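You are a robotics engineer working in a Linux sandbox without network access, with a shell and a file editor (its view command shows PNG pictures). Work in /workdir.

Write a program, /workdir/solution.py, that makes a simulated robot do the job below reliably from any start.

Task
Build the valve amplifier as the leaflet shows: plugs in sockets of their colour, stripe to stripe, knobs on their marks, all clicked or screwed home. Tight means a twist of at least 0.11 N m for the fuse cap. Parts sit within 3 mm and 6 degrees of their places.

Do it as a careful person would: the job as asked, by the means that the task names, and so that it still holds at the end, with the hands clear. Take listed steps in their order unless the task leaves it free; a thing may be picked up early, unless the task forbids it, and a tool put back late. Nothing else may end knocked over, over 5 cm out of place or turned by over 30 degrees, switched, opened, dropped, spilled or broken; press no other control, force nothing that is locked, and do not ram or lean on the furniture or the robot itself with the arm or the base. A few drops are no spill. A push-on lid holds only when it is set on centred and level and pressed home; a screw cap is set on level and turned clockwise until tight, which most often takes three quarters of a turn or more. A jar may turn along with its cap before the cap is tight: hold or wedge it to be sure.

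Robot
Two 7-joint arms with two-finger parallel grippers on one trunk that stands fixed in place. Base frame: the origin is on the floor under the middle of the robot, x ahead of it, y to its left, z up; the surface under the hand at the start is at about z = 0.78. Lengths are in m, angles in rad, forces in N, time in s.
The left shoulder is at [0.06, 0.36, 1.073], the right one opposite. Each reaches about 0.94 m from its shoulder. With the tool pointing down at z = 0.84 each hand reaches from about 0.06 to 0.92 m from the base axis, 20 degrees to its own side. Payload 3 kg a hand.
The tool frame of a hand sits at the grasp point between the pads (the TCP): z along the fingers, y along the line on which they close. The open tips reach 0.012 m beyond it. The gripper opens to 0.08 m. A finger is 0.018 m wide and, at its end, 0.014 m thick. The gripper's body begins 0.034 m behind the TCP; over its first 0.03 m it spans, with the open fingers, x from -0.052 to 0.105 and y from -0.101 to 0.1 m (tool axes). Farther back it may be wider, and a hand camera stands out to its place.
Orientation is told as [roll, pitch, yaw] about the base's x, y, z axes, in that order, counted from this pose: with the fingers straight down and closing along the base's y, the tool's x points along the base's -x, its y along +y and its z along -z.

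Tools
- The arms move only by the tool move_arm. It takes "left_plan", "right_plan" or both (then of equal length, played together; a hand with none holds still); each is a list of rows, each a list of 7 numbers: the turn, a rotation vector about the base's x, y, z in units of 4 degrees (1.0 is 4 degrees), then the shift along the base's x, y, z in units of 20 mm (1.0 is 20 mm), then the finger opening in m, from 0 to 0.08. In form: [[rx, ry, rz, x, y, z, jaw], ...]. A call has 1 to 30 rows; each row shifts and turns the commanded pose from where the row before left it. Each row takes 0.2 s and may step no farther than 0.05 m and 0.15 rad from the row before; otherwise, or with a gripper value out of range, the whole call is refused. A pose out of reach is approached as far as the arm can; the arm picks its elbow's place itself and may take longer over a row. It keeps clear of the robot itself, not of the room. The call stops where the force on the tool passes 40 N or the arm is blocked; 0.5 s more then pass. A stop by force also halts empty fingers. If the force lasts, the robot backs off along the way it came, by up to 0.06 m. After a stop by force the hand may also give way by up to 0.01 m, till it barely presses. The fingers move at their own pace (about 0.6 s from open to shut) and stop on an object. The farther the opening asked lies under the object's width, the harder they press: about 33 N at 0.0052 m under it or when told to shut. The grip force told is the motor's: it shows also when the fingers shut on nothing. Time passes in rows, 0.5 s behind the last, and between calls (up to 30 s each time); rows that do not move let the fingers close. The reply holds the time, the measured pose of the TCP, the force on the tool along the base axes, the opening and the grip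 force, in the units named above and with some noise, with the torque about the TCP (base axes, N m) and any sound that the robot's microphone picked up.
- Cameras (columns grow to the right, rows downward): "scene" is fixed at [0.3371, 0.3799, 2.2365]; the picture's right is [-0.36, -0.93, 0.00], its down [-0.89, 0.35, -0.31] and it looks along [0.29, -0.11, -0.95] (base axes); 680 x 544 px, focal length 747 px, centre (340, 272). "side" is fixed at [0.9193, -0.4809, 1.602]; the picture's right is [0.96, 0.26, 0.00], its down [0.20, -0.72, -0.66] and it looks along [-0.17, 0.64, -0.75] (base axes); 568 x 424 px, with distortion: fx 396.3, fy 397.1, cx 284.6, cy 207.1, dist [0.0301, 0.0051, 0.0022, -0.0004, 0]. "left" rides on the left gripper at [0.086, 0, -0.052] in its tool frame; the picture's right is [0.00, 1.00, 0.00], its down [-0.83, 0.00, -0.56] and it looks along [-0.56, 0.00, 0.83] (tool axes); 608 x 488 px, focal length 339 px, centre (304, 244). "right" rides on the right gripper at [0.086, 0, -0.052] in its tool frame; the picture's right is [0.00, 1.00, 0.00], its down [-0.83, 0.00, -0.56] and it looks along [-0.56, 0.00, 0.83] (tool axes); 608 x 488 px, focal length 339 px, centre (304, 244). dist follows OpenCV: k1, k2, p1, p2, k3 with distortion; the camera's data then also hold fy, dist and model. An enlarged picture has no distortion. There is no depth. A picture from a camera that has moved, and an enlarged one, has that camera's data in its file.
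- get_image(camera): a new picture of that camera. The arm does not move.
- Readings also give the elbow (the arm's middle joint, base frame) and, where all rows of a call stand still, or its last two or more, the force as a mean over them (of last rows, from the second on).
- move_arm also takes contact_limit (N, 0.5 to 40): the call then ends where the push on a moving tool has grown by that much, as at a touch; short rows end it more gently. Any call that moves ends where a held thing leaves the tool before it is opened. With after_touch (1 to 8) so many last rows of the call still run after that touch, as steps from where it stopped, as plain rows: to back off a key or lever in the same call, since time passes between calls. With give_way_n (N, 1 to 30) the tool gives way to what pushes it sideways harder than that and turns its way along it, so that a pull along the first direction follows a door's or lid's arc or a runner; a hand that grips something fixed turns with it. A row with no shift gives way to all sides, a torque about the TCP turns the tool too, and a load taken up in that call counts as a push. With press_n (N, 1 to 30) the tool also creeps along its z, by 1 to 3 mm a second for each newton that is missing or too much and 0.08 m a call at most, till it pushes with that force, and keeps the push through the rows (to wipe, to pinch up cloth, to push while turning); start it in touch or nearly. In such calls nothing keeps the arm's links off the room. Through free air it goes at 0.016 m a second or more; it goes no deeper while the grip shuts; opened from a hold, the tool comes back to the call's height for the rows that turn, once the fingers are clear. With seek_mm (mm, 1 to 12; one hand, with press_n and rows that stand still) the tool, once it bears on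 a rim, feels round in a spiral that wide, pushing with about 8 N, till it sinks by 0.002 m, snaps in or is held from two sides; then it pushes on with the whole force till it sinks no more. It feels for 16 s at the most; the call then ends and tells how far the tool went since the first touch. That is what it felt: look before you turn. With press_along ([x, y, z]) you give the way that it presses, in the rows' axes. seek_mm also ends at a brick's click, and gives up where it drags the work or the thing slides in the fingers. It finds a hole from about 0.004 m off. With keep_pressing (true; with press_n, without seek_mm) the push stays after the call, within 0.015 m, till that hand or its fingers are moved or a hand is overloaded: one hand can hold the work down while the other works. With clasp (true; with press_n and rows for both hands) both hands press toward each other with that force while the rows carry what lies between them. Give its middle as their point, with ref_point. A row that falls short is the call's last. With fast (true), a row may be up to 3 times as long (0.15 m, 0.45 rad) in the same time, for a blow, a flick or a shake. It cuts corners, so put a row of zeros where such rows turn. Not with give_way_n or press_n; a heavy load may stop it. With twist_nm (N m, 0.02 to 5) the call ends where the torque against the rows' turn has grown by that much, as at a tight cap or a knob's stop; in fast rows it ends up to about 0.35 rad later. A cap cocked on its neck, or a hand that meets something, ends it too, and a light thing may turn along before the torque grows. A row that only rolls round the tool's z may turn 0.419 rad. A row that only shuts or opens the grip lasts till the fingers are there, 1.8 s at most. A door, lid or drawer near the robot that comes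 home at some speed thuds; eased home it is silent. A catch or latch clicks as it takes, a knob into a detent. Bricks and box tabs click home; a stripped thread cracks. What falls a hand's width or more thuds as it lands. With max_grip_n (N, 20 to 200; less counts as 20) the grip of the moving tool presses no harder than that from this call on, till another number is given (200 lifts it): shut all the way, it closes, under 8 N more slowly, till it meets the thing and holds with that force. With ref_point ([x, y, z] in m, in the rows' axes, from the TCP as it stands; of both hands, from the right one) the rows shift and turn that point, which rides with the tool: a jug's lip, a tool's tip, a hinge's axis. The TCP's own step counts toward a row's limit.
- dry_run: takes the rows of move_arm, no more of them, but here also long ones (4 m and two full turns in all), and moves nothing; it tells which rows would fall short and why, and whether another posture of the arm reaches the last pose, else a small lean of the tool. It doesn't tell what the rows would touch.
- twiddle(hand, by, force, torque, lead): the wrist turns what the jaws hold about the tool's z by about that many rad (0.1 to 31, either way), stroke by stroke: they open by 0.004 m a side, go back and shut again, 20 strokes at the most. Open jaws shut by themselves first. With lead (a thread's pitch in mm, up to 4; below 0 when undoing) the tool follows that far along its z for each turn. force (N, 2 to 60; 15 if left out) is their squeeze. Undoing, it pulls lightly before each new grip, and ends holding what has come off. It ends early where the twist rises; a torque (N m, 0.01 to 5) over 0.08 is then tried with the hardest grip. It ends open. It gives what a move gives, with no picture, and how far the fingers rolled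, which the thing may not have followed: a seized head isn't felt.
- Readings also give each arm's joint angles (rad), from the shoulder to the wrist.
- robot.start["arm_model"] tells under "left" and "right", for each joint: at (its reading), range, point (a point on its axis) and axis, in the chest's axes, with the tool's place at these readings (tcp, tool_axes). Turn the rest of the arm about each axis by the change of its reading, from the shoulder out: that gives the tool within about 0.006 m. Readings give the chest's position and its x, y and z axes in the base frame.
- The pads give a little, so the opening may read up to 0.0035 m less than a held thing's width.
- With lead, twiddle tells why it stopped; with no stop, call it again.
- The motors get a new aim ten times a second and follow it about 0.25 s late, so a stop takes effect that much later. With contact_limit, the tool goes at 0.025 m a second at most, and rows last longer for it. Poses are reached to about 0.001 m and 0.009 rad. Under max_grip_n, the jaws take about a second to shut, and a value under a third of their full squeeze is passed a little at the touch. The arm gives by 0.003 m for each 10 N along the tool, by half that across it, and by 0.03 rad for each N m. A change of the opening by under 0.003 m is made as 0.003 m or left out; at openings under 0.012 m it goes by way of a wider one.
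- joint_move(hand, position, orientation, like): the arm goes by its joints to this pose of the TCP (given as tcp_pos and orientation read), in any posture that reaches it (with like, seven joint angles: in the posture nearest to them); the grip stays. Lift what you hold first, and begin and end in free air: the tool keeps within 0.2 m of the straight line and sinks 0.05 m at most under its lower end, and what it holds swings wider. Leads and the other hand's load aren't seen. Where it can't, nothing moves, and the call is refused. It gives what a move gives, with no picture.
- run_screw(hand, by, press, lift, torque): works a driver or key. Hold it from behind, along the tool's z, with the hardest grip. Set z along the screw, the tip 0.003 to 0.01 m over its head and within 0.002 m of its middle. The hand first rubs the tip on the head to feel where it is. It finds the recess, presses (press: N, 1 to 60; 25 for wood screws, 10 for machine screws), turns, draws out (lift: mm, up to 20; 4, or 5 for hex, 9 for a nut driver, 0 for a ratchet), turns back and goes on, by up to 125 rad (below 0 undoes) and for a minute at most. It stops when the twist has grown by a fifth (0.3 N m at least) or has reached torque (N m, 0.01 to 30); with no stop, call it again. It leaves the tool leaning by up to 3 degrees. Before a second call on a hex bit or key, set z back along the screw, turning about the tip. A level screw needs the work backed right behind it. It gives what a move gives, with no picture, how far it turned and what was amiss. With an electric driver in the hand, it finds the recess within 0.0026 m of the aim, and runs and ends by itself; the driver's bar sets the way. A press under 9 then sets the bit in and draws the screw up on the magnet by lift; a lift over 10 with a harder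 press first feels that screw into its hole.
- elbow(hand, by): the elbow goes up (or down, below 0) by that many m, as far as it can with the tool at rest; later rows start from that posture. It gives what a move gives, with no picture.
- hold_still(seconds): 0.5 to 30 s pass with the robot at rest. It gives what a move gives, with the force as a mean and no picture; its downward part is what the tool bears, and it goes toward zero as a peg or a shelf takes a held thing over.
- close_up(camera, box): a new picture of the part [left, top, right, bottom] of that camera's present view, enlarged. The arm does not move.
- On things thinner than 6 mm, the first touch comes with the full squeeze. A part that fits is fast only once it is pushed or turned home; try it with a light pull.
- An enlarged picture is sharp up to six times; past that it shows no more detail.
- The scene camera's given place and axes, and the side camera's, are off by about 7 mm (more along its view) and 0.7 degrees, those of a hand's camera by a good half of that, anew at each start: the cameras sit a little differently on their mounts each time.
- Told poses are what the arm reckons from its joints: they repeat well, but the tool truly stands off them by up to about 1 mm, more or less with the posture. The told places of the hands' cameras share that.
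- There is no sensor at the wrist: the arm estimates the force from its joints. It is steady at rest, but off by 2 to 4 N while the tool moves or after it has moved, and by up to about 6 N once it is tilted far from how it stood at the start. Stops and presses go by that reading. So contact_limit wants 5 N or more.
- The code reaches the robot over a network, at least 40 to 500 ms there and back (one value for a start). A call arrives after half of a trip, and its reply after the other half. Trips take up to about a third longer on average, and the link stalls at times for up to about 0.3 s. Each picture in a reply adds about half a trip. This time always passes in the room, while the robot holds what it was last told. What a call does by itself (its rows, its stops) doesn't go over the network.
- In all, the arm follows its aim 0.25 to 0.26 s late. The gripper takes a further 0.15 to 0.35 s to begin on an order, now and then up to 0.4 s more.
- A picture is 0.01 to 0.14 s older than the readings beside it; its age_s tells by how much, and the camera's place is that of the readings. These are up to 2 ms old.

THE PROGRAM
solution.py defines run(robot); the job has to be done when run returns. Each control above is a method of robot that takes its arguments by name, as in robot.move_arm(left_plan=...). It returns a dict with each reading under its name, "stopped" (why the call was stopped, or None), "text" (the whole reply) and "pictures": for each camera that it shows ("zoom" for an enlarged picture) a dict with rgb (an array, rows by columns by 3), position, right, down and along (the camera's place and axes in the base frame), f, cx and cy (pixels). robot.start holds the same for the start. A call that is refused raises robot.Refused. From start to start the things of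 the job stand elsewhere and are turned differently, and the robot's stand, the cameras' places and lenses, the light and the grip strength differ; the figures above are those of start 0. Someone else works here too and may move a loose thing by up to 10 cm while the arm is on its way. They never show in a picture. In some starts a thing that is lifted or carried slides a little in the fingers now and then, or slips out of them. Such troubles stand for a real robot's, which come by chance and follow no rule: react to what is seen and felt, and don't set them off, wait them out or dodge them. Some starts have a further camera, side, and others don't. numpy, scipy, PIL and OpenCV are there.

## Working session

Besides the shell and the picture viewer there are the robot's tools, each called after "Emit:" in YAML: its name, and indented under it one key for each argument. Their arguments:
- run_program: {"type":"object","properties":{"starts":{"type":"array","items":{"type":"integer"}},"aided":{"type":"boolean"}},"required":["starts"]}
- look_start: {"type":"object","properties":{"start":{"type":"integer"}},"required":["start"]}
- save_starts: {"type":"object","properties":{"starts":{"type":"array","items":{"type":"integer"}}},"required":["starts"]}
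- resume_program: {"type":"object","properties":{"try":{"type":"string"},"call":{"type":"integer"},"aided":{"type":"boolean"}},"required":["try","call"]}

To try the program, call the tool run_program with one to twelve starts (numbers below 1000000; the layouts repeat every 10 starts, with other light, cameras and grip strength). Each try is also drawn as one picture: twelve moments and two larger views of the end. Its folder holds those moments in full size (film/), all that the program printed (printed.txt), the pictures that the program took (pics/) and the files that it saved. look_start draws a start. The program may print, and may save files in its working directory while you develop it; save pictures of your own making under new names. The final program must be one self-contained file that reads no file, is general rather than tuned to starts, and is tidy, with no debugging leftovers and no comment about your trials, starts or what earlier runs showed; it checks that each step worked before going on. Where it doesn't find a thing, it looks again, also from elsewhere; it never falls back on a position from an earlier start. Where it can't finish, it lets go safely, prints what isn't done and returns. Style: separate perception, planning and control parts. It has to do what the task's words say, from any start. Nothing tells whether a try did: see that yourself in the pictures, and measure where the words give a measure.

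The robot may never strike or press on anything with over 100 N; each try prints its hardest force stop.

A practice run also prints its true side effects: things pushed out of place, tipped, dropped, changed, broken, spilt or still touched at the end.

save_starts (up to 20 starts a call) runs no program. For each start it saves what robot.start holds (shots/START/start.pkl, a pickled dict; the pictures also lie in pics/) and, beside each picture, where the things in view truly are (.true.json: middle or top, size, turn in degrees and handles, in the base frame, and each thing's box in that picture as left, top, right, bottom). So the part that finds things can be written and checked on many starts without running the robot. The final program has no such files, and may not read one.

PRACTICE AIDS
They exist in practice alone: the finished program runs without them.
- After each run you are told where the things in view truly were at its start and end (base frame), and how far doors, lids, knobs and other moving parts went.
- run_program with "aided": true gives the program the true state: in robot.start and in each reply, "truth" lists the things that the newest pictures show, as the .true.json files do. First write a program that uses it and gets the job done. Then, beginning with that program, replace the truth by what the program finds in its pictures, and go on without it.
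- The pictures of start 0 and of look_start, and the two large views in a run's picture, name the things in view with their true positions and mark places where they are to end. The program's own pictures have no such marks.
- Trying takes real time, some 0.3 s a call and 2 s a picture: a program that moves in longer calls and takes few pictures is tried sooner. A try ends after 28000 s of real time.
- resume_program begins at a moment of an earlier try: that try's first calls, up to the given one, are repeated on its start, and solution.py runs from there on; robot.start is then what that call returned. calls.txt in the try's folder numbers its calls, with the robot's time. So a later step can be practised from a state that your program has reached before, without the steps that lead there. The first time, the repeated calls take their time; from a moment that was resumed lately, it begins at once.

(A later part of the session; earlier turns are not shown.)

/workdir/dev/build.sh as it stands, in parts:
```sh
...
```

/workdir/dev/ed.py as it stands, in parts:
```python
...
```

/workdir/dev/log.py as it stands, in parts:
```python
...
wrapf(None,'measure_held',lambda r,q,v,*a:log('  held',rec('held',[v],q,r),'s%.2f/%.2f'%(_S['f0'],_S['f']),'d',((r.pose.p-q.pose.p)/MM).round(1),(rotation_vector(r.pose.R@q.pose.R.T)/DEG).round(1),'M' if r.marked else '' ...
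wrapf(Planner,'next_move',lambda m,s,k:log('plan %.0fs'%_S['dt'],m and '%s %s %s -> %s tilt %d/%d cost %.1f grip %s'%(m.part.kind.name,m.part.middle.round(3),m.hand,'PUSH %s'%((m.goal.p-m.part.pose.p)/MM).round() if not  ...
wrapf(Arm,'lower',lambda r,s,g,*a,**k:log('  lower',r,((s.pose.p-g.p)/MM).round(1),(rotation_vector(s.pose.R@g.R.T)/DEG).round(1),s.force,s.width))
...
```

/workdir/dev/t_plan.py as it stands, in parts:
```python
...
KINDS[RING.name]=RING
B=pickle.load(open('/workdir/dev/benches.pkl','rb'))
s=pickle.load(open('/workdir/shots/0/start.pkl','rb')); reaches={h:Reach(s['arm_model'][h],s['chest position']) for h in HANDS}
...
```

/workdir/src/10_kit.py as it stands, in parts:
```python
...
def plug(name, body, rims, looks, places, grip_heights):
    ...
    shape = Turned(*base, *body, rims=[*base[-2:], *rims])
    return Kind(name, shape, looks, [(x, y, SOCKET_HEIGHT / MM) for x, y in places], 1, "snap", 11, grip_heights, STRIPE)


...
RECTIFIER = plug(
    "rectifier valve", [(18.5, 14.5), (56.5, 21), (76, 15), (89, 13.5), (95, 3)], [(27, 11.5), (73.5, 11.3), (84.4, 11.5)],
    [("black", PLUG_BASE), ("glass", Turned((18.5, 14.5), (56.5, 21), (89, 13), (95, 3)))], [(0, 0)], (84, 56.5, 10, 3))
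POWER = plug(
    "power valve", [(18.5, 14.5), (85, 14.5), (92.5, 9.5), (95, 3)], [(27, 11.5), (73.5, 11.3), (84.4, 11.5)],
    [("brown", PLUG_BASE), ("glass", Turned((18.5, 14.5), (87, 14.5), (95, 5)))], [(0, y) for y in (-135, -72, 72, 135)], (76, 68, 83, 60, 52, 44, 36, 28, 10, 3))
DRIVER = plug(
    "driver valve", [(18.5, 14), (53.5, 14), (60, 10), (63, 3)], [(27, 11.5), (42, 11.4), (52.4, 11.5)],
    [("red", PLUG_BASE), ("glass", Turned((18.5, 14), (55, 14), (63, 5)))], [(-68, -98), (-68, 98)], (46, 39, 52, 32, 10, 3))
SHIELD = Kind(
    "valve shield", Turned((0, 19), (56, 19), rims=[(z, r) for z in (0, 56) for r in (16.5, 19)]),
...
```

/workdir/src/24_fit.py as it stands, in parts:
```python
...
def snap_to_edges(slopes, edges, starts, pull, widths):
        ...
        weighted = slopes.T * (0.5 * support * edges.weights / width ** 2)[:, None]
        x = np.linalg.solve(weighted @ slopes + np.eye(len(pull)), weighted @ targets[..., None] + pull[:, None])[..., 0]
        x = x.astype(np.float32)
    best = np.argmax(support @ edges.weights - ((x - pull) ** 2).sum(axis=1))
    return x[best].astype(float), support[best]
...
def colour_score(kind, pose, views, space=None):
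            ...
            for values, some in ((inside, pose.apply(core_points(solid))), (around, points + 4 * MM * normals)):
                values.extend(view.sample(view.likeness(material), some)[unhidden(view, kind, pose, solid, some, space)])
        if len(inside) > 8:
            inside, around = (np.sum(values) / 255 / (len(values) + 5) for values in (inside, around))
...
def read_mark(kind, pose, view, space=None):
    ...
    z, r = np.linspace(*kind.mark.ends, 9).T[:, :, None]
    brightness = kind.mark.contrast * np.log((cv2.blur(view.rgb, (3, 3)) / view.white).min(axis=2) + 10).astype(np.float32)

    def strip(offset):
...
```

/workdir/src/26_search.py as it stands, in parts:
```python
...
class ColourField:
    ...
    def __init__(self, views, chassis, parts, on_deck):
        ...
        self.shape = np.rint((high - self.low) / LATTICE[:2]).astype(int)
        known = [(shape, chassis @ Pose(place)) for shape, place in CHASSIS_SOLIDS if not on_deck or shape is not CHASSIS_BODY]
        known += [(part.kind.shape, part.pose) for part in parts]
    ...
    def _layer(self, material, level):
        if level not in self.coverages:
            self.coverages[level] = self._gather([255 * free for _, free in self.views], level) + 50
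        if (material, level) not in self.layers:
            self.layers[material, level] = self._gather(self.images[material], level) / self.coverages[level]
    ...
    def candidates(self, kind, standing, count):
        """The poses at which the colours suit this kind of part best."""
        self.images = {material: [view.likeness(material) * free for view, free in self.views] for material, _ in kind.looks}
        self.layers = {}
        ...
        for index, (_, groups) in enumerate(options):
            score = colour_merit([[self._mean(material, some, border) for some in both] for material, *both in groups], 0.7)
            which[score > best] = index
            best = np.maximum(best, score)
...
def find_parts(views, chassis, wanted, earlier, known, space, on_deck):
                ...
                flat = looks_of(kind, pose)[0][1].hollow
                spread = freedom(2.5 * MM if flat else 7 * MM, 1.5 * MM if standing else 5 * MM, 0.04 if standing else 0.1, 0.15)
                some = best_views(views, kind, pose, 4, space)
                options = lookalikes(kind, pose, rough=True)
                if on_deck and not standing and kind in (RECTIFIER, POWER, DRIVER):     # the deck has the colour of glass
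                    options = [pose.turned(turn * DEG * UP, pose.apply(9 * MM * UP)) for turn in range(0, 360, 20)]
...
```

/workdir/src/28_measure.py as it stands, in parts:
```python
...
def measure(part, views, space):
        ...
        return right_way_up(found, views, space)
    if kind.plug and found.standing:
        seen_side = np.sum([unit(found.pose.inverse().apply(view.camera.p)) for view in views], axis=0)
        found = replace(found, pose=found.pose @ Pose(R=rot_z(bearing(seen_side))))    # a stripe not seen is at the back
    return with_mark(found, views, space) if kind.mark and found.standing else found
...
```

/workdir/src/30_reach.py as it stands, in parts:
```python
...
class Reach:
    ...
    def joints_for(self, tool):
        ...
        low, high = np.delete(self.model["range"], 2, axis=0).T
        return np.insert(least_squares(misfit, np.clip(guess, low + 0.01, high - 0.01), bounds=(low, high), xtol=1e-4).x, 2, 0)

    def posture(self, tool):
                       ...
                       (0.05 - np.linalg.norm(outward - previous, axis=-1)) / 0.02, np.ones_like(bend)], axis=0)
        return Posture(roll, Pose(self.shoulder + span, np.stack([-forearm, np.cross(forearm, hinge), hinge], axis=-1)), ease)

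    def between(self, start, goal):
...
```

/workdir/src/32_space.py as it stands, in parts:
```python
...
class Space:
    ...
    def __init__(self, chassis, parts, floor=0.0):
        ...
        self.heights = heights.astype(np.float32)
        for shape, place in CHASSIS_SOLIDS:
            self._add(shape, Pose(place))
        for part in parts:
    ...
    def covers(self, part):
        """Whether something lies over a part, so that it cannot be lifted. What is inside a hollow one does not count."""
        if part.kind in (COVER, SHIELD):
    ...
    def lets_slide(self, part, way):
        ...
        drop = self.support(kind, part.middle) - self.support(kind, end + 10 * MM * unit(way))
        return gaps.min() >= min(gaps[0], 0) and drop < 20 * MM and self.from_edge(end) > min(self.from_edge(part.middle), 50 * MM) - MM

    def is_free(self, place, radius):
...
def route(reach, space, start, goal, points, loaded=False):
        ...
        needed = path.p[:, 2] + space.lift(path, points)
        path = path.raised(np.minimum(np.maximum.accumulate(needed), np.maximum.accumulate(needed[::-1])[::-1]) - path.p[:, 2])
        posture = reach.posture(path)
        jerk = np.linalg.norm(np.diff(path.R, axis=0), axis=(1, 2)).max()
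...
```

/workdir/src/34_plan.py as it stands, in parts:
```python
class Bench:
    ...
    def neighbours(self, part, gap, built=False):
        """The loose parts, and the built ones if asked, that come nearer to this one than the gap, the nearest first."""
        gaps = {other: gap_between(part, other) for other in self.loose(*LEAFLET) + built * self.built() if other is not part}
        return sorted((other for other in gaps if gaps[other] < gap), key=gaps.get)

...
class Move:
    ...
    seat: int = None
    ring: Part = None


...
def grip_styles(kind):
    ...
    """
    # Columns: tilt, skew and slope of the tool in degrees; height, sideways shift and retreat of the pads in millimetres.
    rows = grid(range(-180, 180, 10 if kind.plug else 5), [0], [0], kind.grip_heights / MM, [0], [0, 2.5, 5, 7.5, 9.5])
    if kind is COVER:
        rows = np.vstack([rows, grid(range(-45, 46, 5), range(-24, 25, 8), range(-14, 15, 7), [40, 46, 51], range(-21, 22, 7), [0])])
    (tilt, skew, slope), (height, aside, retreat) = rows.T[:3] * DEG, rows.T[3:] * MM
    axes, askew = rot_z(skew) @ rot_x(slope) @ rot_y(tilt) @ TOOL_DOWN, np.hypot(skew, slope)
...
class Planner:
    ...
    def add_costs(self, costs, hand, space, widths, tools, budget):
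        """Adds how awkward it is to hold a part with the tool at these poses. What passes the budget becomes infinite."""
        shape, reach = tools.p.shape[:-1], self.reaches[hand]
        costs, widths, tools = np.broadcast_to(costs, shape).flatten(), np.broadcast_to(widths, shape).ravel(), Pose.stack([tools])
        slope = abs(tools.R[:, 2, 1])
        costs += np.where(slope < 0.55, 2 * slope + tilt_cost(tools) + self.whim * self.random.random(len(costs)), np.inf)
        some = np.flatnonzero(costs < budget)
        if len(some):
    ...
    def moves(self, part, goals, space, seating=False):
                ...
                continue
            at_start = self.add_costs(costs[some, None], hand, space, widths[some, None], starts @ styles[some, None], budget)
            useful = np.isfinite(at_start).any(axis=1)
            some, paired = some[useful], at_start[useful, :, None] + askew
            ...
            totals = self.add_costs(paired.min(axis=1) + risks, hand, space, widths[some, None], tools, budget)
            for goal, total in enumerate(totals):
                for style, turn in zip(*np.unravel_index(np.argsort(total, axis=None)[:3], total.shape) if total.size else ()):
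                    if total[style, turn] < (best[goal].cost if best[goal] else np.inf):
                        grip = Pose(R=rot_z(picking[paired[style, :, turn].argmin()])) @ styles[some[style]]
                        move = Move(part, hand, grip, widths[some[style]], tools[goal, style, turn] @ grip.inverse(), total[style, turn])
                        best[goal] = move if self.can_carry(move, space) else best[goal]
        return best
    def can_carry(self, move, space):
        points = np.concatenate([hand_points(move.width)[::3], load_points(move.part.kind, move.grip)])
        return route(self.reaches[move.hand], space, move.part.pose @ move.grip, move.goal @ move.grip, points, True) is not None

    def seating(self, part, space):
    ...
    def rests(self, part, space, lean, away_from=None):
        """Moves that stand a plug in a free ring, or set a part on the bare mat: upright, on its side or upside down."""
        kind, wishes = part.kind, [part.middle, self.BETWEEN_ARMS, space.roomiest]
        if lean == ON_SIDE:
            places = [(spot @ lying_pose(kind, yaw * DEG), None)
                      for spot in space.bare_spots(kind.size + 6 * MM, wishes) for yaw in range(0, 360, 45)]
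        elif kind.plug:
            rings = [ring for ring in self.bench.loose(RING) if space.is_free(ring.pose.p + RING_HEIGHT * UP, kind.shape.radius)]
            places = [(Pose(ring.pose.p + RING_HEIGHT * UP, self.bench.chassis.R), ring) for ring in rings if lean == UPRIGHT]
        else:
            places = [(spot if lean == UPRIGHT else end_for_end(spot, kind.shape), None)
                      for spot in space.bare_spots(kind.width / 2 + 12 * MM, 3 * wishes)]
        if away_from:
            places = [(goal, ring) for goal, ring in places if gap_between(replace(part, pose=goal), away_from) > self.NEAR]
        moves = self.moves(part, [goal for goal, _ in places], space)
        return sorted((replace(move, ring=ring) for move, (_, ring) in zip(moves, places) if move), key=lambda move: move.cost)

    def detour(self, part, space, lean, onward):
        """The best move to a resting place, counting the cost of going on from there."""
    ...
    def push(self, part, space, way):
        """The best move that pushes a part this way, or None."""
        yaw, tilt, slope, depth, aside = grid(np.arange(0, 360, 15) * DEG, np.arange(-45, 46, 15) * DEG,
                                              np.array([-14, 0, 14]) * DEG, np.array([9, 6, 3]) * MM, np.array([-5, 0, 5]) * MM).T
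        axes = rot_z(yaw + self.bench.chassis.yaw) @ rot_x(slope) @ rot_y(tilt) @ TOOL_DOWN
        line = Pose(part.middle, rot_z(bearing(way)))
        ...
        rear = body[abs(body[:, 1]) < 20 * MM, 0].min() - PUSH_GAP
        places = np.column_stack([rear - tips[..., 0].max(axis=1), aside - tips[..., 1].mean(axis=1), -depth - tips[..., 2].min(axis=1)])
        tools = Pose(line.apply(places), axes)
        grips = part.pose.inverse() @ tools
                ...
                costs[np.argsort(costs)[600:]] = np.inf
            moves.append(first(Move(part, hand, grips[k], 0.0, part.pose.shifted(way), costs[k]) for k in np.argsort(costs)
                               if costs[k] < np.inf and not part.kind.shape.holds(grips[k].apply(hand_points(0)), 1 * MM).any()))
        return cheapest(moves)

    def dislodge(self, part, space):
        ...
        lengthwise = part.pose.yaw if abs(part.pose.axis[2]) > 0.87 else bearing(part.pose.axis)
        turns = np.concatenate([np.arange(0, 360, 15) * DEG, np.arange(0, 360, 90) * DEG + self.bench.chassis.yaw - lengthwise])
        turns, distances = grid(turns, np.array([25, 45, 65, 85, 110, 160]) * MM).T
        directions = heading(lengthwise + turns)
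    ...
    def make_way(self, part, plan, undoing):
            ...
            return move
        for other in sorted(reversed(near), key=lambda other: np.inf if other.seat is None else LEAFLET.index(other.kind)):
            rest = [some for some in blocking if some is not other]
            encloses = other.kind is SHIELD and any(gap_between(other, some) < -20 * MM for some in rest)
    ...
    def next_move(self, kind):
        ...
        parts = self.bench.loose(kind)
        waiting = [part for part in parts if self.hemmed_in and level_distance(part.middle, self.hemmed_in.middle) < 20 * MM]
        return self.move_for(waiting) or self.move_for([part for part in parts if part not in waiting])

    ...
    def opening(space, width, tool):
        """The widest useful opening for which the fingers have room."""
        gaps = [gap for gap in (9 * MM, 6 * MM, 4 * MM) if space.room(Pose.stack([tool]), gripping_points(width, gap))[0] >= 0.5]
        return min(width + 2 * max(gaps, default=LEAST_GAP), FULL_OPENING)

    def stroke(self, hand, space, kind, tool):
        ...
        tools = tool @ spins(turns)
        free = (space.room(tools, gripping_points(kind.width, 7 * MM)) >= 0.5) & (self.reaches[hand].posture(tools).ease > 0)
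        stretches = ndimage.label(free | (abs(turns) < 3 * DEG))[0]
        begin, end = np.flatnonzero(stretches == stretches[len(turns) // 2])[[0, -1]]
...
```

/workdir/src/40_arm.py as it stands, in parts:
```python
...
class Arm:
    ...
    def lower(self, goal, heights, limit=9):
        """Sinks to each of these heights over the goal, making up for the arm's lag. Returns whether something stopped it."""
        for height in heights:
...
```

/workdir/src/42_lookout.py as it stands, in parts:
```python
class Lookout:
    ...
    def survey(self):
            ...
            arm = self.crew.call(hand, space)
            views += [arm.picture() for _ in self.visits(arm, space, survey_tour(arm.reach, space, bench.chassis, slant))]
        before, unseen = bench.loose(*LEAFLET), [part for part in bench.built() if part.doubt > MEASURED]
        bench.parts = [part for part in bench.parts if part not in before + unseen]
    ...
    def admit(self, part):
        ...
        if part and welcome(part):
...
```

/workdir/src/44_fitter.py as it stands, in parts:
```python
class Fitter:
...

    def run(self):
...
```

```bash
cd /workdir/dev && rm -rf /tmp/src_before && cp -r ../src /tmp/src_before && ( ulimit -v 1700000; OMP_NUM_THREADS=1 timeout 280 python3 t_plan.py 3 7 > /tmp/plan_before.txt 2>&1 ); python3 - <<'EOF'
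from ed import *
f='10_kit.py'
sub(f,'''    return Kind(name, shape, looks, [(x, y, SOCKET_HEIGHT / MM) for x, y in places], 1, "snap", 11, grip_heights, STRIPE)
''','''    seats = [(x, y, SOCKET_HEIGHT / MM) for x, y in places]
    return Kind(name, shape, looks, seats, 1, "snap", 11, grip_heights, STRIPE)
''')
sub(f,'''(89, 13.5), (95, 3)], [(27, 11.5)''','''(89, 13.5), (95, 3)],
    [(27, 11.5)''')
sub(f,'''(95, 5)))], [(0, y)''','''(95, 5)))],
    [(0, y)''')
sub(f,'''(63, 5)))], [(-68''','''(63, 5)))],
    [(-68''')
f='24_fit.py'
sub(f,'''        x = np.linalg.solve(weighted @ slopes + np.eye(len(pull)), weighted @ targets[..., None] + pull[:, None])[..., 0]
        x = x.astype(np.float32)
''','''        x = np.linalg.solve(weighted @ slopes + np.eye(len(pull)), weighted @ targets[..., None] + pull[:, None])
        x = x[..., 0].astype(np.float32)
''')
sub(f,'''                values.extend(view.sample(view.likeness(material), some)[unhidden(view, kind, pose, solid, some, space)])
''','''                seen = unhidden(view, kind, pose, solid, some, space)
                values.extend(view.sample(view.likeness(material), some)[seen])
''')
sub(f,'''    brightness = kind.mark.contrast * np.log((cv2.blur(view.rgb, (3, 3)) / view.white).min(axis=2) + 10).astype(np.float32)
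''','''    whiteness = (cv2.blur(view.rgb, (3, 3)) / view.white).min(axis=2)
    brightness = kind.mark.contrast * np.log(whiteness + 10).astype(np.float32)
''')
f='26_search.py'
sub(f,'''in CHASSIS_SOLIDS if not on_deck''','''in CHASSIS_SOLIDS
                 if not on_deck''')
sub(f,'''in self.views] for material, _ in kind.looks}''','''in self.views]
                       for material, _ in kind.looks}''')
sub(f,'''            score = colour_merit([[self._mean(material, some, border) for some in both] for material, *both in groups], 0.7)
''','''            likenesses = [[self._mean(material, some, border) for some in both] for material, *both in groups]
            score = colour_merit(likenesses, 0.7)
''')
sub(f,'''                spread = freedom(2.5 * MM if flat else 7 * MM, 1.5 * MM if standing else 5 * MM, 0.04 if standing else 0.1, 0.15)
''','''                vertical, lean = (1.5 * MM, 0.04) if standing else (5 * MM, 0.1)
                spread = freedom(2.5 * MM if flat else 7 * MM, vertical, lean, 0.15)
''')
sub(f,'''DRIVER):     # the deck has the colour of glass''','''DRIVER):     # the deck looks like glass''')
f='28_measure.py'
sub(f,'''    if kind.plug and found.standing:
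''','''    if kind.plug and found.standing:        # a stripe that is not seen is at the back
''')
sub(f,'''    # a stripe not seen is at the back''','')
f='30_reach.py'
sub(f,'''        return np.insert(least_squares(misfit, np.clip(guess, low + 0.01, high - 0.01), bounds=(low, high), xtol=1e-4).x, 2, 0)
''','''        solution = least_squares(misfit, np.clip(guess, low + 0.01, high - 0.01), bounds=(low, high), xtol=1e-4)
        return np.insert(solution.x, 2, 0)
''')
sub(f,'''        return Posture(roll, Pose(self.shoulder + span, np.stack([-forearm, np.cross(forearm, hinge), hinge], axis=-1)), ease)
''','''        axes = np.stack([-forearm, np.cross(forearm, hinge), hinge], axis=-1)
        return Posture(roll, Pose(self.shoulder + span, axes), ease)
''')
f='32_space.py'
sub(f,'''Whether something lies over a part, so that it cannot be lifted. What is inside a hollow one does not count.''','''Whether something lies over a part and keeps it down. What is inside a hollow one does not count.''')
sub(f,'''        return gaps.min() >= min(gaps[0], 0) and drop < 20 * MM and self.from_edge(end) > min(self.from_edge(part.middle), 50 * MM) - MM
''','''        off_edge = self.from_edge(end) > min(self.from_edge(part.middle), 50 * MM) - MM
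        return gaps.min() >= min(gaps[0], 0) and drop < 20 * MM and off_edge
''')
sub(f,'''        path = path.raised(np.minimum(np.maximum.accumulate(needed), np.maximum.accumulate(needed[::-1])[::-1]) - path.p[:, 2])
''','''        arch = np.minimum(np.maximum.accumulate(needed), np.maximum.accumulate(needed[::-1])[::-1])
        path = path.raised(arch - path.p[:, 2])
''')
f='34_plan.py'
sub(f,'''        """The loose parts, and the built ones if asked, that come nearer to this one than the gap, the nearest first."""
        gaps = {other: gap_between(part, other) for other in self.loose(*LEAFLET) + built * self.built() if other is not part}
''','''        """The loose parts, and the built ones if asked, that are within this gap of a part, the nearest first."""
        others = self.loose(*LEAFLET) + built * self.built()
        gaps = {other: gap_between(part, other) for other in others if other is not part}
''')
sub(f,'''retreat of the pads in millimetres.''','''retreat of the pads in mm.''')
sub(f,'''        rows = np.vstack([rows, grid(range(-45, 46, 5), range(-24, 25, 8), range(-14, 15, 7), [40, 46, 51], range(-21, 22, 7), [0])])
''','''        crooked = grid(range(-45, 46, 5), range(-24, 25, 8), range(-14, 15, 7), [40, 46, 51], range(-21, 22, 7), [0])
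        rows = np.vstack([rows, crooked])
''')
sub(f,'''Adds how awkward it is to hold a part with the tool at these poses. What passes the budget becomes infinite.''','''Adds how awkward it is to hold a part at these tool poses. What passes the budget becomes infinite.''')
sub(f,'''        shape, reach = tools.p.shape[:-1], self.reaches[hand]
        costs, widths, tools = np.broadcast_to(costs, shape).flatten(), np.broadcast_to(widths, shape).ravel(), Pose.stack([tools])
        slope = abs(tools.R[:, 2, 1])
        costs += np.where(slope < 0.55, 2 * slope + tilt_cost(tools) + self.whim * self.random.random(len(costs)), np.inf)
''','''        shape, tools, reach = tools.p.shape[:-1], Pose.stack([tools]), self.reaches[hand]
        costs, widths = np.broadcast_to(costs, shape).flatten(), np.broadcast_to(widths, shape).ravel()
        slope, whims = abs(tools.R[:, 2, 1]), self.whim * self.random.random(len(costs))
        costs += np.where(slope < 0.55, 2 * slope + tilt_cost(tools) + whims, np.inf)
''')
sub(f,'''            at_start = self.add_costs(costs[some, None], hand, space, widths[some, None], starts @ styles[some, None], budget)
''','''            tools = starts @ styles[some, None]
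            at_start = self.add_costs(costs[some, None], hand, space, widths[some, None], tools, budget)
''')
sub(f,'''            for goal, total in enumerate(totals):
                for style, turn in zip(*np.unravel_index(np.argsort(total, axis=None)[:3], total.shape) if total.size else ()):
''','''            for goal, total in enumerate(totals if totals.size else ()):
                for style, turn in zip(*np.unravel_index(np.argsort(total, axis=None)[:3], total.shape)):
''')
sub(f,'''                        move = Move(part, hand, grip, widths[some[style]], tools[goal, style, turn] @ grip.inverse(), total[style, turn])
''','''                        end = tools[goal, style, turn] @ grip.inverse()
                        move = Move(part, hand, grip, widths[some[style]], end, total[style, turn])
''')
sub(f,'''        return route(self.reaches[move.hand], space, move.part.pose @ move.grip, move.goal @ move.grip, points, True) is not None
''','''        start, end = move.part.pose @ move.grip, move.goal @ move.grip
        return route(self.reaches[move.hand], space, start, end, points, loaded=True) is not None
''')
sub(f,'''Moves that stand a plug in a free ring, or set a part on the bare mat: upright, on its side or upside down.''','''Moves that stand a plug in a free ring, or set a part on the mat: upright, on its side or upside down.''')
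sub(f,'''            rings = [ring for ring in self.bench.loose(RING) if space.is_free(ring.pose.p + RING_HEIGHT * UP, kind.shape.radius)]
            places = [(Pose(ring.pose.p + RING_HEIGHT * UP, self.bench.chassis.R), ring) for ring in rings if lean == UPRIGHT]
''','''            tops = {ring: ring.pose.p + RING_HEIGHT * UP for ring in self.bench.loose(RING)}
            places = [(Pose(top, self.bench.chassis.R), ring) for ring, top in tops.items()
                      if lean == UPRIGHT and space.is_free(top, kind.shape.radius)]
''')
sub(f,'''for goal, ring in places if gap_between''','''for goal, ring in places
                      if gap_between''')
sub(f,'''        return sorted((replace(move, ring=ring) for move, (_, ring) in zip(moves, places) if move), key=lambda move: move.cost)
''','''        moves = [replace(move, ring=ring) for move, (_, ring) in zip(moves, places) if move]
        return sorted(moves, key=lambda move: move.cost)
''')
sub(f,'''        yaw, tilt, slope, depth, aside = grid(np.arange(0, 360, 15) * DEG, np.arange(-45, 46, 15) * DEG,
                                              np.array([-14, 0, 14]) * DEG, np.array([9, 6, 3]) * MM, np.array([-5, 0, 5]) * MM).T
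''','''        rows = grid(range(0, 360, 15), range(-45, 46, 15), [-14, 0, 14], [9, 6, 3], [-5, 0, 5])
        (yaw, tilt, slope), (depth, aside) = rows.T[:3] * DEG, rows.T[3:] * MM
''')
sub(f,'''aside - tips[..., 1].mean(axis=1), -depth''','''aside - tips[..., 1].mean(axis=1),
                                  -depth''')
sub(f,'''            moves.append(first(Move(part, hand, grips[k], 0.0, part.pose.shifted(way), costs[k]) for k in np.argsort(costs)
                               if costs[k] < np.inf and not part.kind.shape.holds(grips[k].apply(hand_points(0)), 1 * MM).any()))
''','''            clear = (k for k in np.argsort(costs)
                     if costs[k] < np.inf and not part.kind.shape.holds(grips[k].apply(hand_points(0)), 1 * MM).any())
            moves.append(first(Move(part, hand, grips[k], 0.0, part.pose.shifted(way), costs[k]) for k in clear))
''')
sub(f,'''        turns = np.concatenate([np.arange(0, 360, 15) * DEG, np.arange(0, 360, 90) * DEG + self.bench.chassis.yaw - lengthwise])
''','''        along_chassis = np.arange(0, 360, 90) * DEG + self.bench.chassis.yaw - lengthwise
        turns = np.concatenate([np.arange(0, 360, 15) * DEG, along_chassis])
''')
sub(f,'''        for other in sorted(reversed(near), key=lambda other: np.inf if other.seat is None else LEAFLET.index(other.kind)):
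''','''        for other in sorted(near[::-1], key=lambda other: np.inf if other.seat is None else LEAFLET.index(other.kind)):
''')
sub(f,'''for part in parts if self.hemmed_in and''','''for part in parts
                   if self.hemmed_in and''')
sub(f,'''(9 * MM, 6 * MM, 4 * MM) if space''','''(9 * MM, 6 * MM, 4 * MM)
                if space''')
sub(f,'''        free = (space.room(tools, gripping_points(kind.width, 7 * MM)) >= 0.5) & (self.reaches[hand].posture(tools).ease > 0)
''','''        free = space.room(tools, gripping_points(kind.width, 7 * MM)) >= 0.5
        free &= self.reaches[hand].posture(tools).ease > 0
''')
sub('40_arm.py','''Sinks to each of these heights over the goal, making up for the arm's lag. Returns whether something stopped it.''','''Sinks to each of these heights over the goal, making up for the arm's lag. Returns whether it was stopped.''')
f='42_lookout.py'
sub(f,'''            views += [arm.picture() for _ in self.visits(arm, space, survey_tour(arm.reach, space, bench.chassis, slant))]
''','''            tour = survey_tour(arm.reach, space, bench.chassis, slant)
            views += [arm.picture() for _ in self.visits(arm, space, tour)]
''')
sub(f,'''            part = self.examine(replace(part, doubt=DISTURBED if part.score < self.FOUND else SIGHTED), floor=UNSEEN_HEIGHT)
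''','''            doubt = DISTURBED if part.score < self.FOUND else SIGHTED
            part = self.examine(replace(part, doubt=doubt), floor=UNSEEN_HEIGHT)
''')
sub(f,'''The part as close views show it, or None if they do not. A hand''','''The part as close views show it, or None. A hand''')
sub(f,'''                wider = measure(replace(part, doubt=SIGHTED if part.doubt > SIGHTED else DISTURBED), views, surroundings)
                found = wider if wider.score > 1.1 * found.score else found
''','''                doubt = SIGHTED if part.doubt > SIGHTED else DISTURBED
                second = measure(replace(part, doubt=doubt), views, surroundings)
                found = second if second.score > 1.1 * found.score else found
''')
f='44_fitter.py'
sub(f,'''        self.move, self.kind, self.planner, self.lookout, self.bench = move, move.part.kind, planner, lookout, planner.bench
        self.arm = crew.call(move.hand, self.bench.space())
        self.grip = move.grip
''','''        self.move, self.kind, self.grip = move, move.part.kind, move.grip
        self.planner, self.lookout, self.bench = planner, lookout, planner.bench
        self.arm = crew.call(move.hand, self.bench.space())
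''')
sub(f,'''Opens the fingers and rises. A hand that is drawn aside as they open still clings to the part and tries again.''','''Opens the fingers and rises. A hand that is drawn aside as they open clings to the part, and opens again.''')
sub(f,'''            arm.heard = ""
            arm.lower((self.move.goal @ self.grip).shifted(offset), [lead_in + 10 * MM, lead_in + 3 * MM, -12 * MM], limit=10)
''','''            arm.heard, tool = "", self.move.goal @ self.grip
            arm.lower(tool.shifted(offset), [lead_in + 10 * MM, lead_in + 3 * MM, -12 * MM], limit=10)
''')
sub(f,'''Pushes till the part clicks or the force is reached. Where no click was heard, a light pull tells if it is fast.''','''Pushes till the part clicks or the force is reached. With no click, a light pull tells if it is fast.''')
sub(f,'''Turns the cap in strokes short enough for the hand to clear its neighbours, till it is tight twice running.''','''Turns the cap in strokes that keep the hand clear of its neighbours, till it is tight twice running.''')
EOF
awk 'length>120 {print FILENAME":"FNR": "$0}' ../src/*.py; grep -n "\.ring\b" ../src/*.py; ( ulimit -v 1700000; OMP_NUM_THREADS=1 timeout 280 python3 t_plan.py 3 7 > /tmp/plan_after.txt 2>&1 ); cat /tmp/plan_before.txt /tmp/plan_after.txt
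```

```text
../src/44_fitter.py:187:             stopped = arm.order(arm.robot.twiddle, hand=arm.hand, by=stroke, force=15, torque=self.TIGHT, lead=self.PITCH)
3 50s traL2(5/5,0.9) traR1(20/20,1.2) traR0(20/20,2.8) capL1(11/10,0.4) capL>mat(0/0,2.8) capL>ring(40/50,2.4) capL0(20/20,0.8) recL0(0/0,0.0) powL>ring(35/60,1.7) powL2(0/0,0.0) powL>ring(29/60,2.0) powL3(0/0,0.0) powL>ring(39/50,2.4) powL1(10/10,0.2) powL>mat(1/0,2.5) powL>ring(40/50,2.3) powL0(20/20,0.5) driL>ring(49/40,3.2) driL1(0/0,0.0) driL>ring(34/60,3.8) driL0(0/0,0.0) valR0(0/0,0.6) valR1(21/20,1.1) conL0(49/50,3.1) conR1(10/10,0.8) conR>mat(2/0,1.6) conR2(10/10,0.9) pilL0(4/5,0.8) fusR>mat(7/5,1.9) fusL0(0/0,0.3) stroke 18
7 63s traR1(15/15,1.6) traR>mat(30/30,6.3) traL2(35/35,2.7) traL>mat(26/26,11.7) traR>mat(0/0,3.0) traL0(30/30,1.6) capL>ring(20/70,3.1) capL1(20/20,0.5) capL>mat(31/30,5.7) capR>ring(30/60,3.9) capL0(30/30,1.3) recL0(9/10,0.2) powL>ring(35/60,1.7) powL3(0/0,0.0) powL>ring(42/60,2.5) powL2(0/0,0.2) powL>ring(30/60,3.1) powL1(20/20,0.4) powL>ring(23/70,6.7) powL0(30/30,1.0) driR>ring(22/70,2.8) driL1(0/0,0.0) driL>ring(23/70,4.0) driL0(10/10,0.2) valR0(5/5,0.7) valR1(15/15,1.0) conR>mat(1/0,3.8) conR0(50/50,2.5) conR1(30/30,1.1) conR>mat(4/5,1.4) conR2(10/10,0.8) pilR0(5/5,0.9) fusR>mat(1/0,1.7) fusL0(0/0,0.3) stroke 18
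3 48s traL2(5/5,0.9) traR1(20/20,1.2) traR0(20/20,2.8) capL1(11/10,0.4) capL>mat(0/0,2.8) capL>ring(40/50,2.4) capL0(20/20,0.8) recL0(0/0,0.0) powL>ring(35/60,1.7) powL2(0/0,0.0) powL>ring(29/60,2.0) powL3(0/0,0.0) powL>ring(39/50,2.4) powL1(10/10,0.2) powL>mat(1/0,2.5) powL>ring(40/50,2.3) powL0(20/20,0.5) driL>ring(49/40,3.2) driL1(0/0,0.0) driL>ring(34/60,3.8) driL0(0/0,0.0) valR0(0/0,0.6) valR1(21/20,1.1) conL0(49/50,3.1) conR1(10/10,0.8) conR>mat(2/0,1.6) conR2(10/10,0.9) pilL0(4/5,0.8) fusR>mat(7/5,1.9) fusL0(0/0,0.3) stroke 18
7 63s traR1(15/15,1.6) traR>mat(30/30,6.3) traL2(35/35,2.7) traL>mat(26/26,11.7) traR>mat(0/0,3.0) traL0(30/30,1.6) capL>ring(20/70,3.1) capL1(20/20,0.5) capL>mat(31/30,5.7) capR>ring(30/60,3.9) capL0(30/30,1.3) recL0(9/10,0.2) powL>ring(35/60,1.7) powL3(0/0,0.0) powL>ring(42/60,2.5) powL2(0/0,0.2) powL>ring(30/60,3.1) powL1(20/20,0.4) powL>ring(23/70,6.7) powL0(30/30,1.0) driR>ring(22/70,2.8) driL1(0/0,0.0) driL>ring(23/70,4.0) driL0(10/10,0.2) valR0(5/5,0.7) valR1(15/15,1.0) conR>mat(1/0,3.8) conR0(50/50,2.5) conR1(30/30,1.1) conR>mat(4/5,1.4) conR2(10/10,0.8) pilR0(5/5,0.9) fusR>mat(1/0,1.7) fusL0(0/0,0.3) stroke 18
```

```bash
cd /workdir/dev && python3 - <<'EOF'
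from ed import *
f='34_plan.py'
sub(f,'''    ring: Part = None
''','')
between(f,'''        if lean == ON_SIDE:
            places''','''    def detour(''','''        if lean == ON_SIDE:
            goals = [spot @ lying_pose(kind, yaw * DEG)
                     for spot in space.bare_spots(kind.size + 6 * MM, wishes) for yaw in range(0, 360, 45)]
        elif kind.plug:
            tops = [ring.pose.p + RING_HEIGHT * UP for ring in self.bench.loose(RING) if lean == UPRIGHT]
            goals = [Pose(top, self.bench.chassis.R) for top in tops if space.is_free(top, kind.shape.radius)]
        else:
            goals = [spot if lean == UPRIGHT else end_for_end(spot, kind.shape)
                     for spot in space.bare_spots(kind.width / 2 + 12 * MM, 3 * wishes)]
        if away_from:
            goals = [goal for goal in goals if gap_between(replace(part, pose=goal), away_from) > self.NEAR]
        return sorted(filter(None, self.moves(part, goals, space)), key=lambda move: move.cost)

''')
sub('44_fitter.py','''by=stroke, force=15, torque''','''by=stroke, force=15,
                                torque''')
for g in ('log.py','t_plan.py'):
    sub('/workdir/dev/'+g,"if m.ring else","if m.seat is None and m.part.kind.plug and m.goal.lean<.3 else")
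EOF
grep -n "\.ring\b" *.py | cut -c1-100;  ( ulimit -v 1700000; OMP_NUM_THREADS=1 timeout 280 python3 t_plan.py 3 ); cd .. && dev/build.sh && python3 -c "import solution"
```

```text
3 47s traL2(5/5,0.9) traR1(20/20,1.2) traR0(20/20,2.8) capL1(11/10,0.4) capL>mat(0/0,2.8) capL>ring(40/50,2.4) capL0(20/20,0.8) recL0(0/0,0.0) powL>ring(35/60,1.7) powL2(0/0,0.0) powL>ring(29/60,2.0) powL3(0/0,0.0) powL>ring(39/50,2.4) powL1(10/10,0.2) powL>mat(1/0,2.5) powL>ring(40/50,2.3) powL0(20/20,0.5) driL>ring(49/40,3.2) driL1(0/0,0.0) driL>ring(34/60,3.8) driL0(0/0,0.0) valR0(0/0,0.6) valR1(21/20,1.1) conL0(49/50,3.1) conR1(10/10,0.8) conR>mat(2/0,1.6) conR2(10/10,0.9) pilL0(4/5,0.8) fusR>mat(7/5,1.9) fusL0(0/0,0.3) stroke 18
```

Emit:
run_program:
  starts: [52,53,54,58,59]
  aided: true

```text
start 52: the program ran to its end; ended at 2041 s after 958 calls; force stops 0; side effects: none; picture: runs/029_start52/film.png
truly, at the start (base frame, m): transformer cover middle [0.922, -0.154, 0.814], turned -40.0 degrees; transformer cover middle [0.567, -0.119, 0.814], turned 152.0 degrees; transformer cover middle [0.895, 0.245, 0.814], turned -62.0 degrees; valve shield middle [0.735, -0.085, 0.816], turned 92.0 degrees; valve shield middle [0.618, -0.3, 0.816], turned -47.0 degrees; power valve middle [0.794, 0.573, 0.803], turned -97.0 degrees; power valve middle [0.588, 0.422, 0.803], turned -110.0 degrees; power valve middle [0.72, 0.452, 0.803], turned -161.0 degrees; power valve middle [0.549, 0.583, 0.803], turned -162.0 degrees; rectifier valve middle [0.752, 0.385, 0.842], turned -72.0 degrees; driver valve middle [0.561, 0.233, 0.803], turned 158.0 degrees; driver valve middle [0.646, 0.623, 0.797], turned 43.0 degrees; capacitor can middle [0.677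, 0.385, 0.831], turned -66.0 degrees; capacitor can middle [0.571, 0.32, 0.804], turned -72.0 degrees; control knob middle [0.675, -0.117, 0.797], turned -4.0 degrees; control knob middle [0.657, -0.162, 0.797], turned -130.0 degrees
truly, at the end (base frame, m): transformer cover middle [0.806, 0.009, 0.86], turned -90.0 degrees; transformer cover middle [0.807, 0.272, 0.86], turned -90.0 degrees; transformer cover middle [0.806, 0.14, 0.86], turned 90.0 degrees; valve shield middle [0.667, 0.042, 0.862], turned -18.0 degrees; valve shield middle [0.665, 0.238, 0.862], turned 164.0 degrees; power valve middle [0.735, 0.212, 0.887], turned -91.0 degrees; power valve middle [0.735, 0.005, 0.887], turned -89.0 degrees; power valve middle [0.735, 0.275, 0.887], turned -90.0 degrees; power valve middle [0.735, 0.068, 0.887], turned -90.0 degrees; rectifier valve middle [0.735, 0.14, 0.887], turned -90.0 degrees; driver valve middle [0.667, 0.238, 0.871], turned -91.0 degrees; driver valve middle [0.667, 0.042, 0.872], turned -90.0 degrees; capacitor can middle [0.806, 0.204, 0.876], turned -89.0 degrees; capacitor can middle [0.806, 0.076, 0.876], turned -89.0 degrees; control knob middle [0.66, 0.095, 0.844], turned -89.0 degrees; control knob middle [0.66, 0.14, 0.844], turned -90.0 degrees
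Setback: the left arm was stopped on its way.
Setback: the control knob has moved.
The amplifier is built.

start 53: the program ran to its end; ended at 2915 s after 1323 calls; force stops 0; side effects: none; picture: runs/029_start53/film.png
truly, at the start (base frame, m): transformer cover middle [0.868, -0.193, 0.814], turned 154.0 degrees; transformer cover middle [0.887, -0.358, 0.814], turned 69.0 degrees; transformer cover middle [0.847, 0.32, 0.814], turned -85.0 degrees; valve shield middle [0.732, -0.21, 0.816], turned -90.0 degrees; valve shield middle [0.897, -0.286, 0.816], turned -88.0 degrees; power valve middle [0.548, 0.211, 0.803], turned -77.0 degrees; power valve middle [0.803, 0.579, 0.795], turned -119.0 degrees; power valve middle [0.699, 0.518, 0.8], turned 155.0 degrees; power valve middle [0.54, 0.446, 0.802], turned 111.0 degrees; rectifier valve middle [0.752, 0.285, 0.842], turned -72.0 degrees; driver valve middle [0.566, 0.336, 0.803], turned -180.0 degrees; driver valve middle [0.642, 0.454, 0.803], turned -12.0 degrees; capacitor can middle [0.677, 0.285, 0.831], turned -66.0 degrees; capacitor can middle [0.82, 0.391, 0.804], turned 43.0 degrees; control knob middle [0.645, -0.169, 0.797], turned 57.0 degrees; control knob middle [0.657, -0.262, 0.797], turned -130.0 degrees
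truly, at the end (base frame, m): transformer cover middle [0.807, -0.091, 0.86], turned -90.0 degrees; transformer cover middle [0.807, 0.04, 0.86], turned 90.0 degrees; transformer cover middle [0.807, 0.171, 0.86], turned -90.0 degrees; valve shield middle [0.667, -0.058, 0.862], turned -129.0 degrees; valve shield middle [0.666, 0.139, 0.862], turned -109.0 degrees; power valve middle [0.735, -0.095, 0.887], turned -91.0 degrees; power valve middle [0.735, -0.032, 0.887], turned -90.0 degrees; power valve middle [0.735, 0.112, 0.887], turned -91.0 degrees; power valve middle [0.735, 0.175, 0.887], turned -90.0 degrees; rectifier valve middle [0.735, 0.04, 0.888], turned -91.0 degrees; driver valve middle [0.667, -0.058, 0.871], turned -91.0 degrees; driver valve middle [0.667, 0.138, 0.871], turned -90.0 degrees; capacitor can middle [0.806, 0.104, 0.876], turned -90.0 degrees; capacitor can middle [0.806, -0.024, 0.876], turned -91.0 degrees; control knob middle [0.66, 0.085, 0.844], turned -90.0 degrees; control knob middle [0.66, 0.04, 0.844], turned -91.0 degrees
Setback: the left arm was stopped on its way.
Setback: the left arm was stopped on its way.
Setback: the left arm finds no way.
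Setback: the left arm was stopped on its way.
Setback: the right arm was stopped on its way.
The amplifier is built.

start 54: the program ran to its end; ended at 2514 s after 1048 calls; force stops 0; side effects: none; picture: runs/029_start54/film.png
truly, at the start (base frame, m): transformer cover middle [0.91, -0.317, 0.814], turned -16.0 degrees; transformer cover middle [0.742, -0.469, 0.813], turned -172.0 degrees; transformer cover middle [0.902, 0.161, 0.814], turned 17.0 degrees; valve shield middle [0.782, -0.292, 0.816], turned -103.0 degrees; valve shield middle [0.551, -0.416, 0.816], turned 171.0 degrees; power valve middle [0.7, 0.441, 0.803], turned 151.0 degrees; power valve middle [0.536, 0.105, 0.803], turned 174.0 degrees; power valve middle [0.569, 0.164, 0.803], turned -153.0 degrees; power valve middle [0.662, 0.341, 0.803], turned -101.0 degrees; rectifier valve middle [0.787, 0.242, 0.807], turned 14.0 degrees; driver valve middle [0.558, 0.513, 0.795], turned -87.0 degrees; driver valve middle [0.787, 0.402, 0.803], turned 8.0 degrees; capacitor can middle [0.666, 0.268, 0.803], turned 101.0 degrees; capacitor can middle [0.644, 0.458, 0.801], turned 144.0 degrees; control knob middle [0.786, -0.238, 0.797], turned 72.0 degrees; control knob middle [0.644, -0.269, 0.797], turned 136.0 degrees
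truly, at the end (base frame, m): transformer cover middle [0.807, -0.009, 0.86], turned 90.0 degrees; transformer cover middle [0.807, -0.142, 0.86], turned -90.0 degrees; transformer cover middle [0.807, 0.121, 0.86], turned -90.0 degrees; valve shield middle [0.667, -0.108, 0.862], turned -145.0 degrees; valve shield middle [0.666, 0.089, 0.862], turned -19.0 degrees; power valve middle [0.735, 0.062, 0.887], turned -91.0 degrees; power valve middle [0.735, -0.082, 0.887], turned -92.0 degrees; power valve middle [0.735, 0.125, 0.887], turned -90.0 degrees; power valve middle [0.735, -0.145, 0.887], turned -90.0 degrees; rectifier valve middle [0.736, -0.01, 0.888], turned -92.0 degrees; driver valve middle [0.667, -0.108, 0.872], turned -90.0 degrees; driver valve middle [0.667, 0.088, 0.871], turned -89.0 degrees; capacitor can middle [0.806, 0.054, 0.876], turned -90.0 degrees; capacitor can middle [0.806, -0.074, 0.876], turned -91.0 degrees; control knob middle [0.66, -0.055, 0.844], turned -90.0 degrees; control knob middle [0.66, -0.01, 0.844], turned -90.0 degrees
Setback: the left arm was stopped on its way.
Setback: the control knob has moved.
The amplifier is built.

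start 58: the program ran to its end; ended at 2548 s after 1318 calls; force stops 0; side effects: none; picture: runs/029_start58/film.png
truly, at the start (base frame, m): transformer cover middle [0.832, -0.11, 0.814], turned -83.0 degrees; transformer cover middle [0.895, -0.263, 0.814], turned 30.0 degrees; transformer cover middle [0.827, 0.391, 0.814], turned 12.0 degrees; valve shield middle [0.742, -0.114, 0.816], turned 95.0 degrees; valve shield middle [0.595, -0.276, 0.816], turned -36.0 degrees; power valve middle [0.705, 0.501, 0.811], turned 62.0 degrees; power valve middle [0.711, 0.622, 0.799], turned 30.0 degrees; power valve middle [0.552, 0.524, 0.803], turned 139.0 degrees; power valve middle [0.562, 0.443, 0.803], turned 178.0 degrees; rectifier valve middle [0.711, 0.377, 0.807], turned -12.0 degrees; driver valve middle [0.548, 0.186, 0.803], turned -175.0 degrees; driver valve middle [0.57, 0.667, 0.795], turned 151.0 degrees; capacitor can middle [0.637, 0.381, 0.804], turned 157.0 degrees; capacitor can middle [0.835, 0.502, 0.804], turned -132.0 degrees; control knob middle [0.657, -0.1, 0.797], turned -60.0 degrees; control knob middle [0.681, -0.165, 0.797], turned 7.0 degrees
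truly, at the end (base frame, m): transformer cover middle [0.806, 0.14, 0.86], turned 90.0 degrees; transformer cover middle [0.806, 0.008, 0.86], turned 91.0 degrees; transformer cover middle [0.807, 0.272, 0.86], turned 90.0 degrees; valve shield middle [0.665, 0.238, 0.862], turned -147.0 degrees; valve shield middle [0.667, 0.042, 0.862], turned 1.0 degrees; power valve middle [0.735, 0.005, 0.887], turned -89.0 degrees; power valve middle [0.735, 0.068, 0.887], turned -89.0 degrees; power valve middle [0.735, 0.275, 0.887], turned -90.0 degrees; power valve middle [0.734, 0.212, 0.887], turned -90.0 degrees; rectifier valve middle [0.735, 0.14, 0.887], turned -91.0 degrees; driver valve middle [0.666, 0.042, 0.871], turned -90.0 degrees; driver valve middle [0.667, 0.238, 0.871], turned -90.0 degrees; capacitor can middle [0.806, 0.076, 0.876], turned -90.0 degrees; capacitor can middle [0.806, 0.204, 0.876], turned -90.0 degrees; control knob middle [0.66, 0.185, 0.844], turned -89.0 degrees; control knob middle [0.66, 0.14, 0.844], turned -90.0 degrees
Setback: the left arm was stopped on its way.
Setback: the valve shield does not go in.
Setback: the right arm was stopped on its way.
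Setback: the right arm was stopped on its way.
Setback: the right arm was stopped on its way.
Setback: the right arm was stopped on its way.
The amplifier is built.

start 59: the program ran to its end; ended at 2708 s after 1127 calls; force stops 0; side effects: none; picture: runs/029_start59/film.png
truly, at the start (base frame, m): transformer cover middle [0.897, 0.094, 0.814], turned -16.0 degrees; transformer cover middle [0.85, -0.084, 0.814], turned -126.0 degrees; transformer cover middle [0.847, 0.525, 0.814], turned 39.0 degrees; valve shield middle [0.753, 0.044, 0.816], turned 94.0 degrees; valve shield middle [0.758, -0.205, 0.799], turned 6.0 degrees; power valve middle [0.556, 0.756, 0.8], turned -110.0 degrees; power valve middle [0.686, 0.771, 0.795], turned -87.0 degrees; power valve middle [0.611, 0.771, 0.799], turned 33.0 degrees; power valve middle [0.54, 0.508, 0.803], turned 29.0 degrees; rectifier valve middle [0.723, 0.57, 0.807], turned 99.0 degrees; driver valve middle [0.574, 0.342, 0.803], turned -57.0 degrees; driver valve middle [0.842, 0.689, 0.803], turned 4.0 degrees; capacitor can middle [0.675, 0.532, 0.831], turned -68.0 degrees; capacitor can middle [0.882, 0.634, 0.804], turned 19.0 degrees; control knob middle [0.702, 0.064, 0.797], turned 78.0 degrees; control knob middle [0.657, -0.012, 0.797], turned -130.0 degrees
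truly, at the end (base frame, m): transformer cover middle [0.807, 0.422, 0.86], turned 90.0 degrees; transformer cover middle [0.807, 0.159, 0.86], turned -90.0 degrees; transformer cover middle [0.807, 0.289, 0.86], turned -90.0 degrees; valve shield middle [0.667, 0.193, 0.862], turned 44.0 degrees; valve shield middle [0.667, 0.389, 0.862], turned -105.0 degrees; power valve middle [0.735, 0.218, 0.887], turned -89.0 degrees; power valve middle [0.735, 0.425, 0.887], turned -90.0 degrees; power valve middle [0.735, 0.362, 0.887], turned -90.0 degrees; power valve middle [0.735, 0.155, 0.887], turned -88.0 degrees; rectifier valve middle [0.736, 0.29, 0.888], turned -89.0 degrees; driver valve middle [0.667, 0.388, 0.871], turned -91.0 degrees; driver valve middle [0.667, 0.192, 0.871], turned -88.0 degrees; capacitor can middle [0.806, 0.226, 0.876], turned -90.0 degrees; capacitor can middle [0.807, 0.354, 0.876], turned -89.0 degrees; control knob middle [0.661, 0.335, 0.844], turned -91.0 degrees; control knob middle [0.66, 0.29, 0.844], turned -90.0 degrees
Setback: a transformer cover is not where it was.
Setback: the left arm was stopped on its way.
The amplifier is built.
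```

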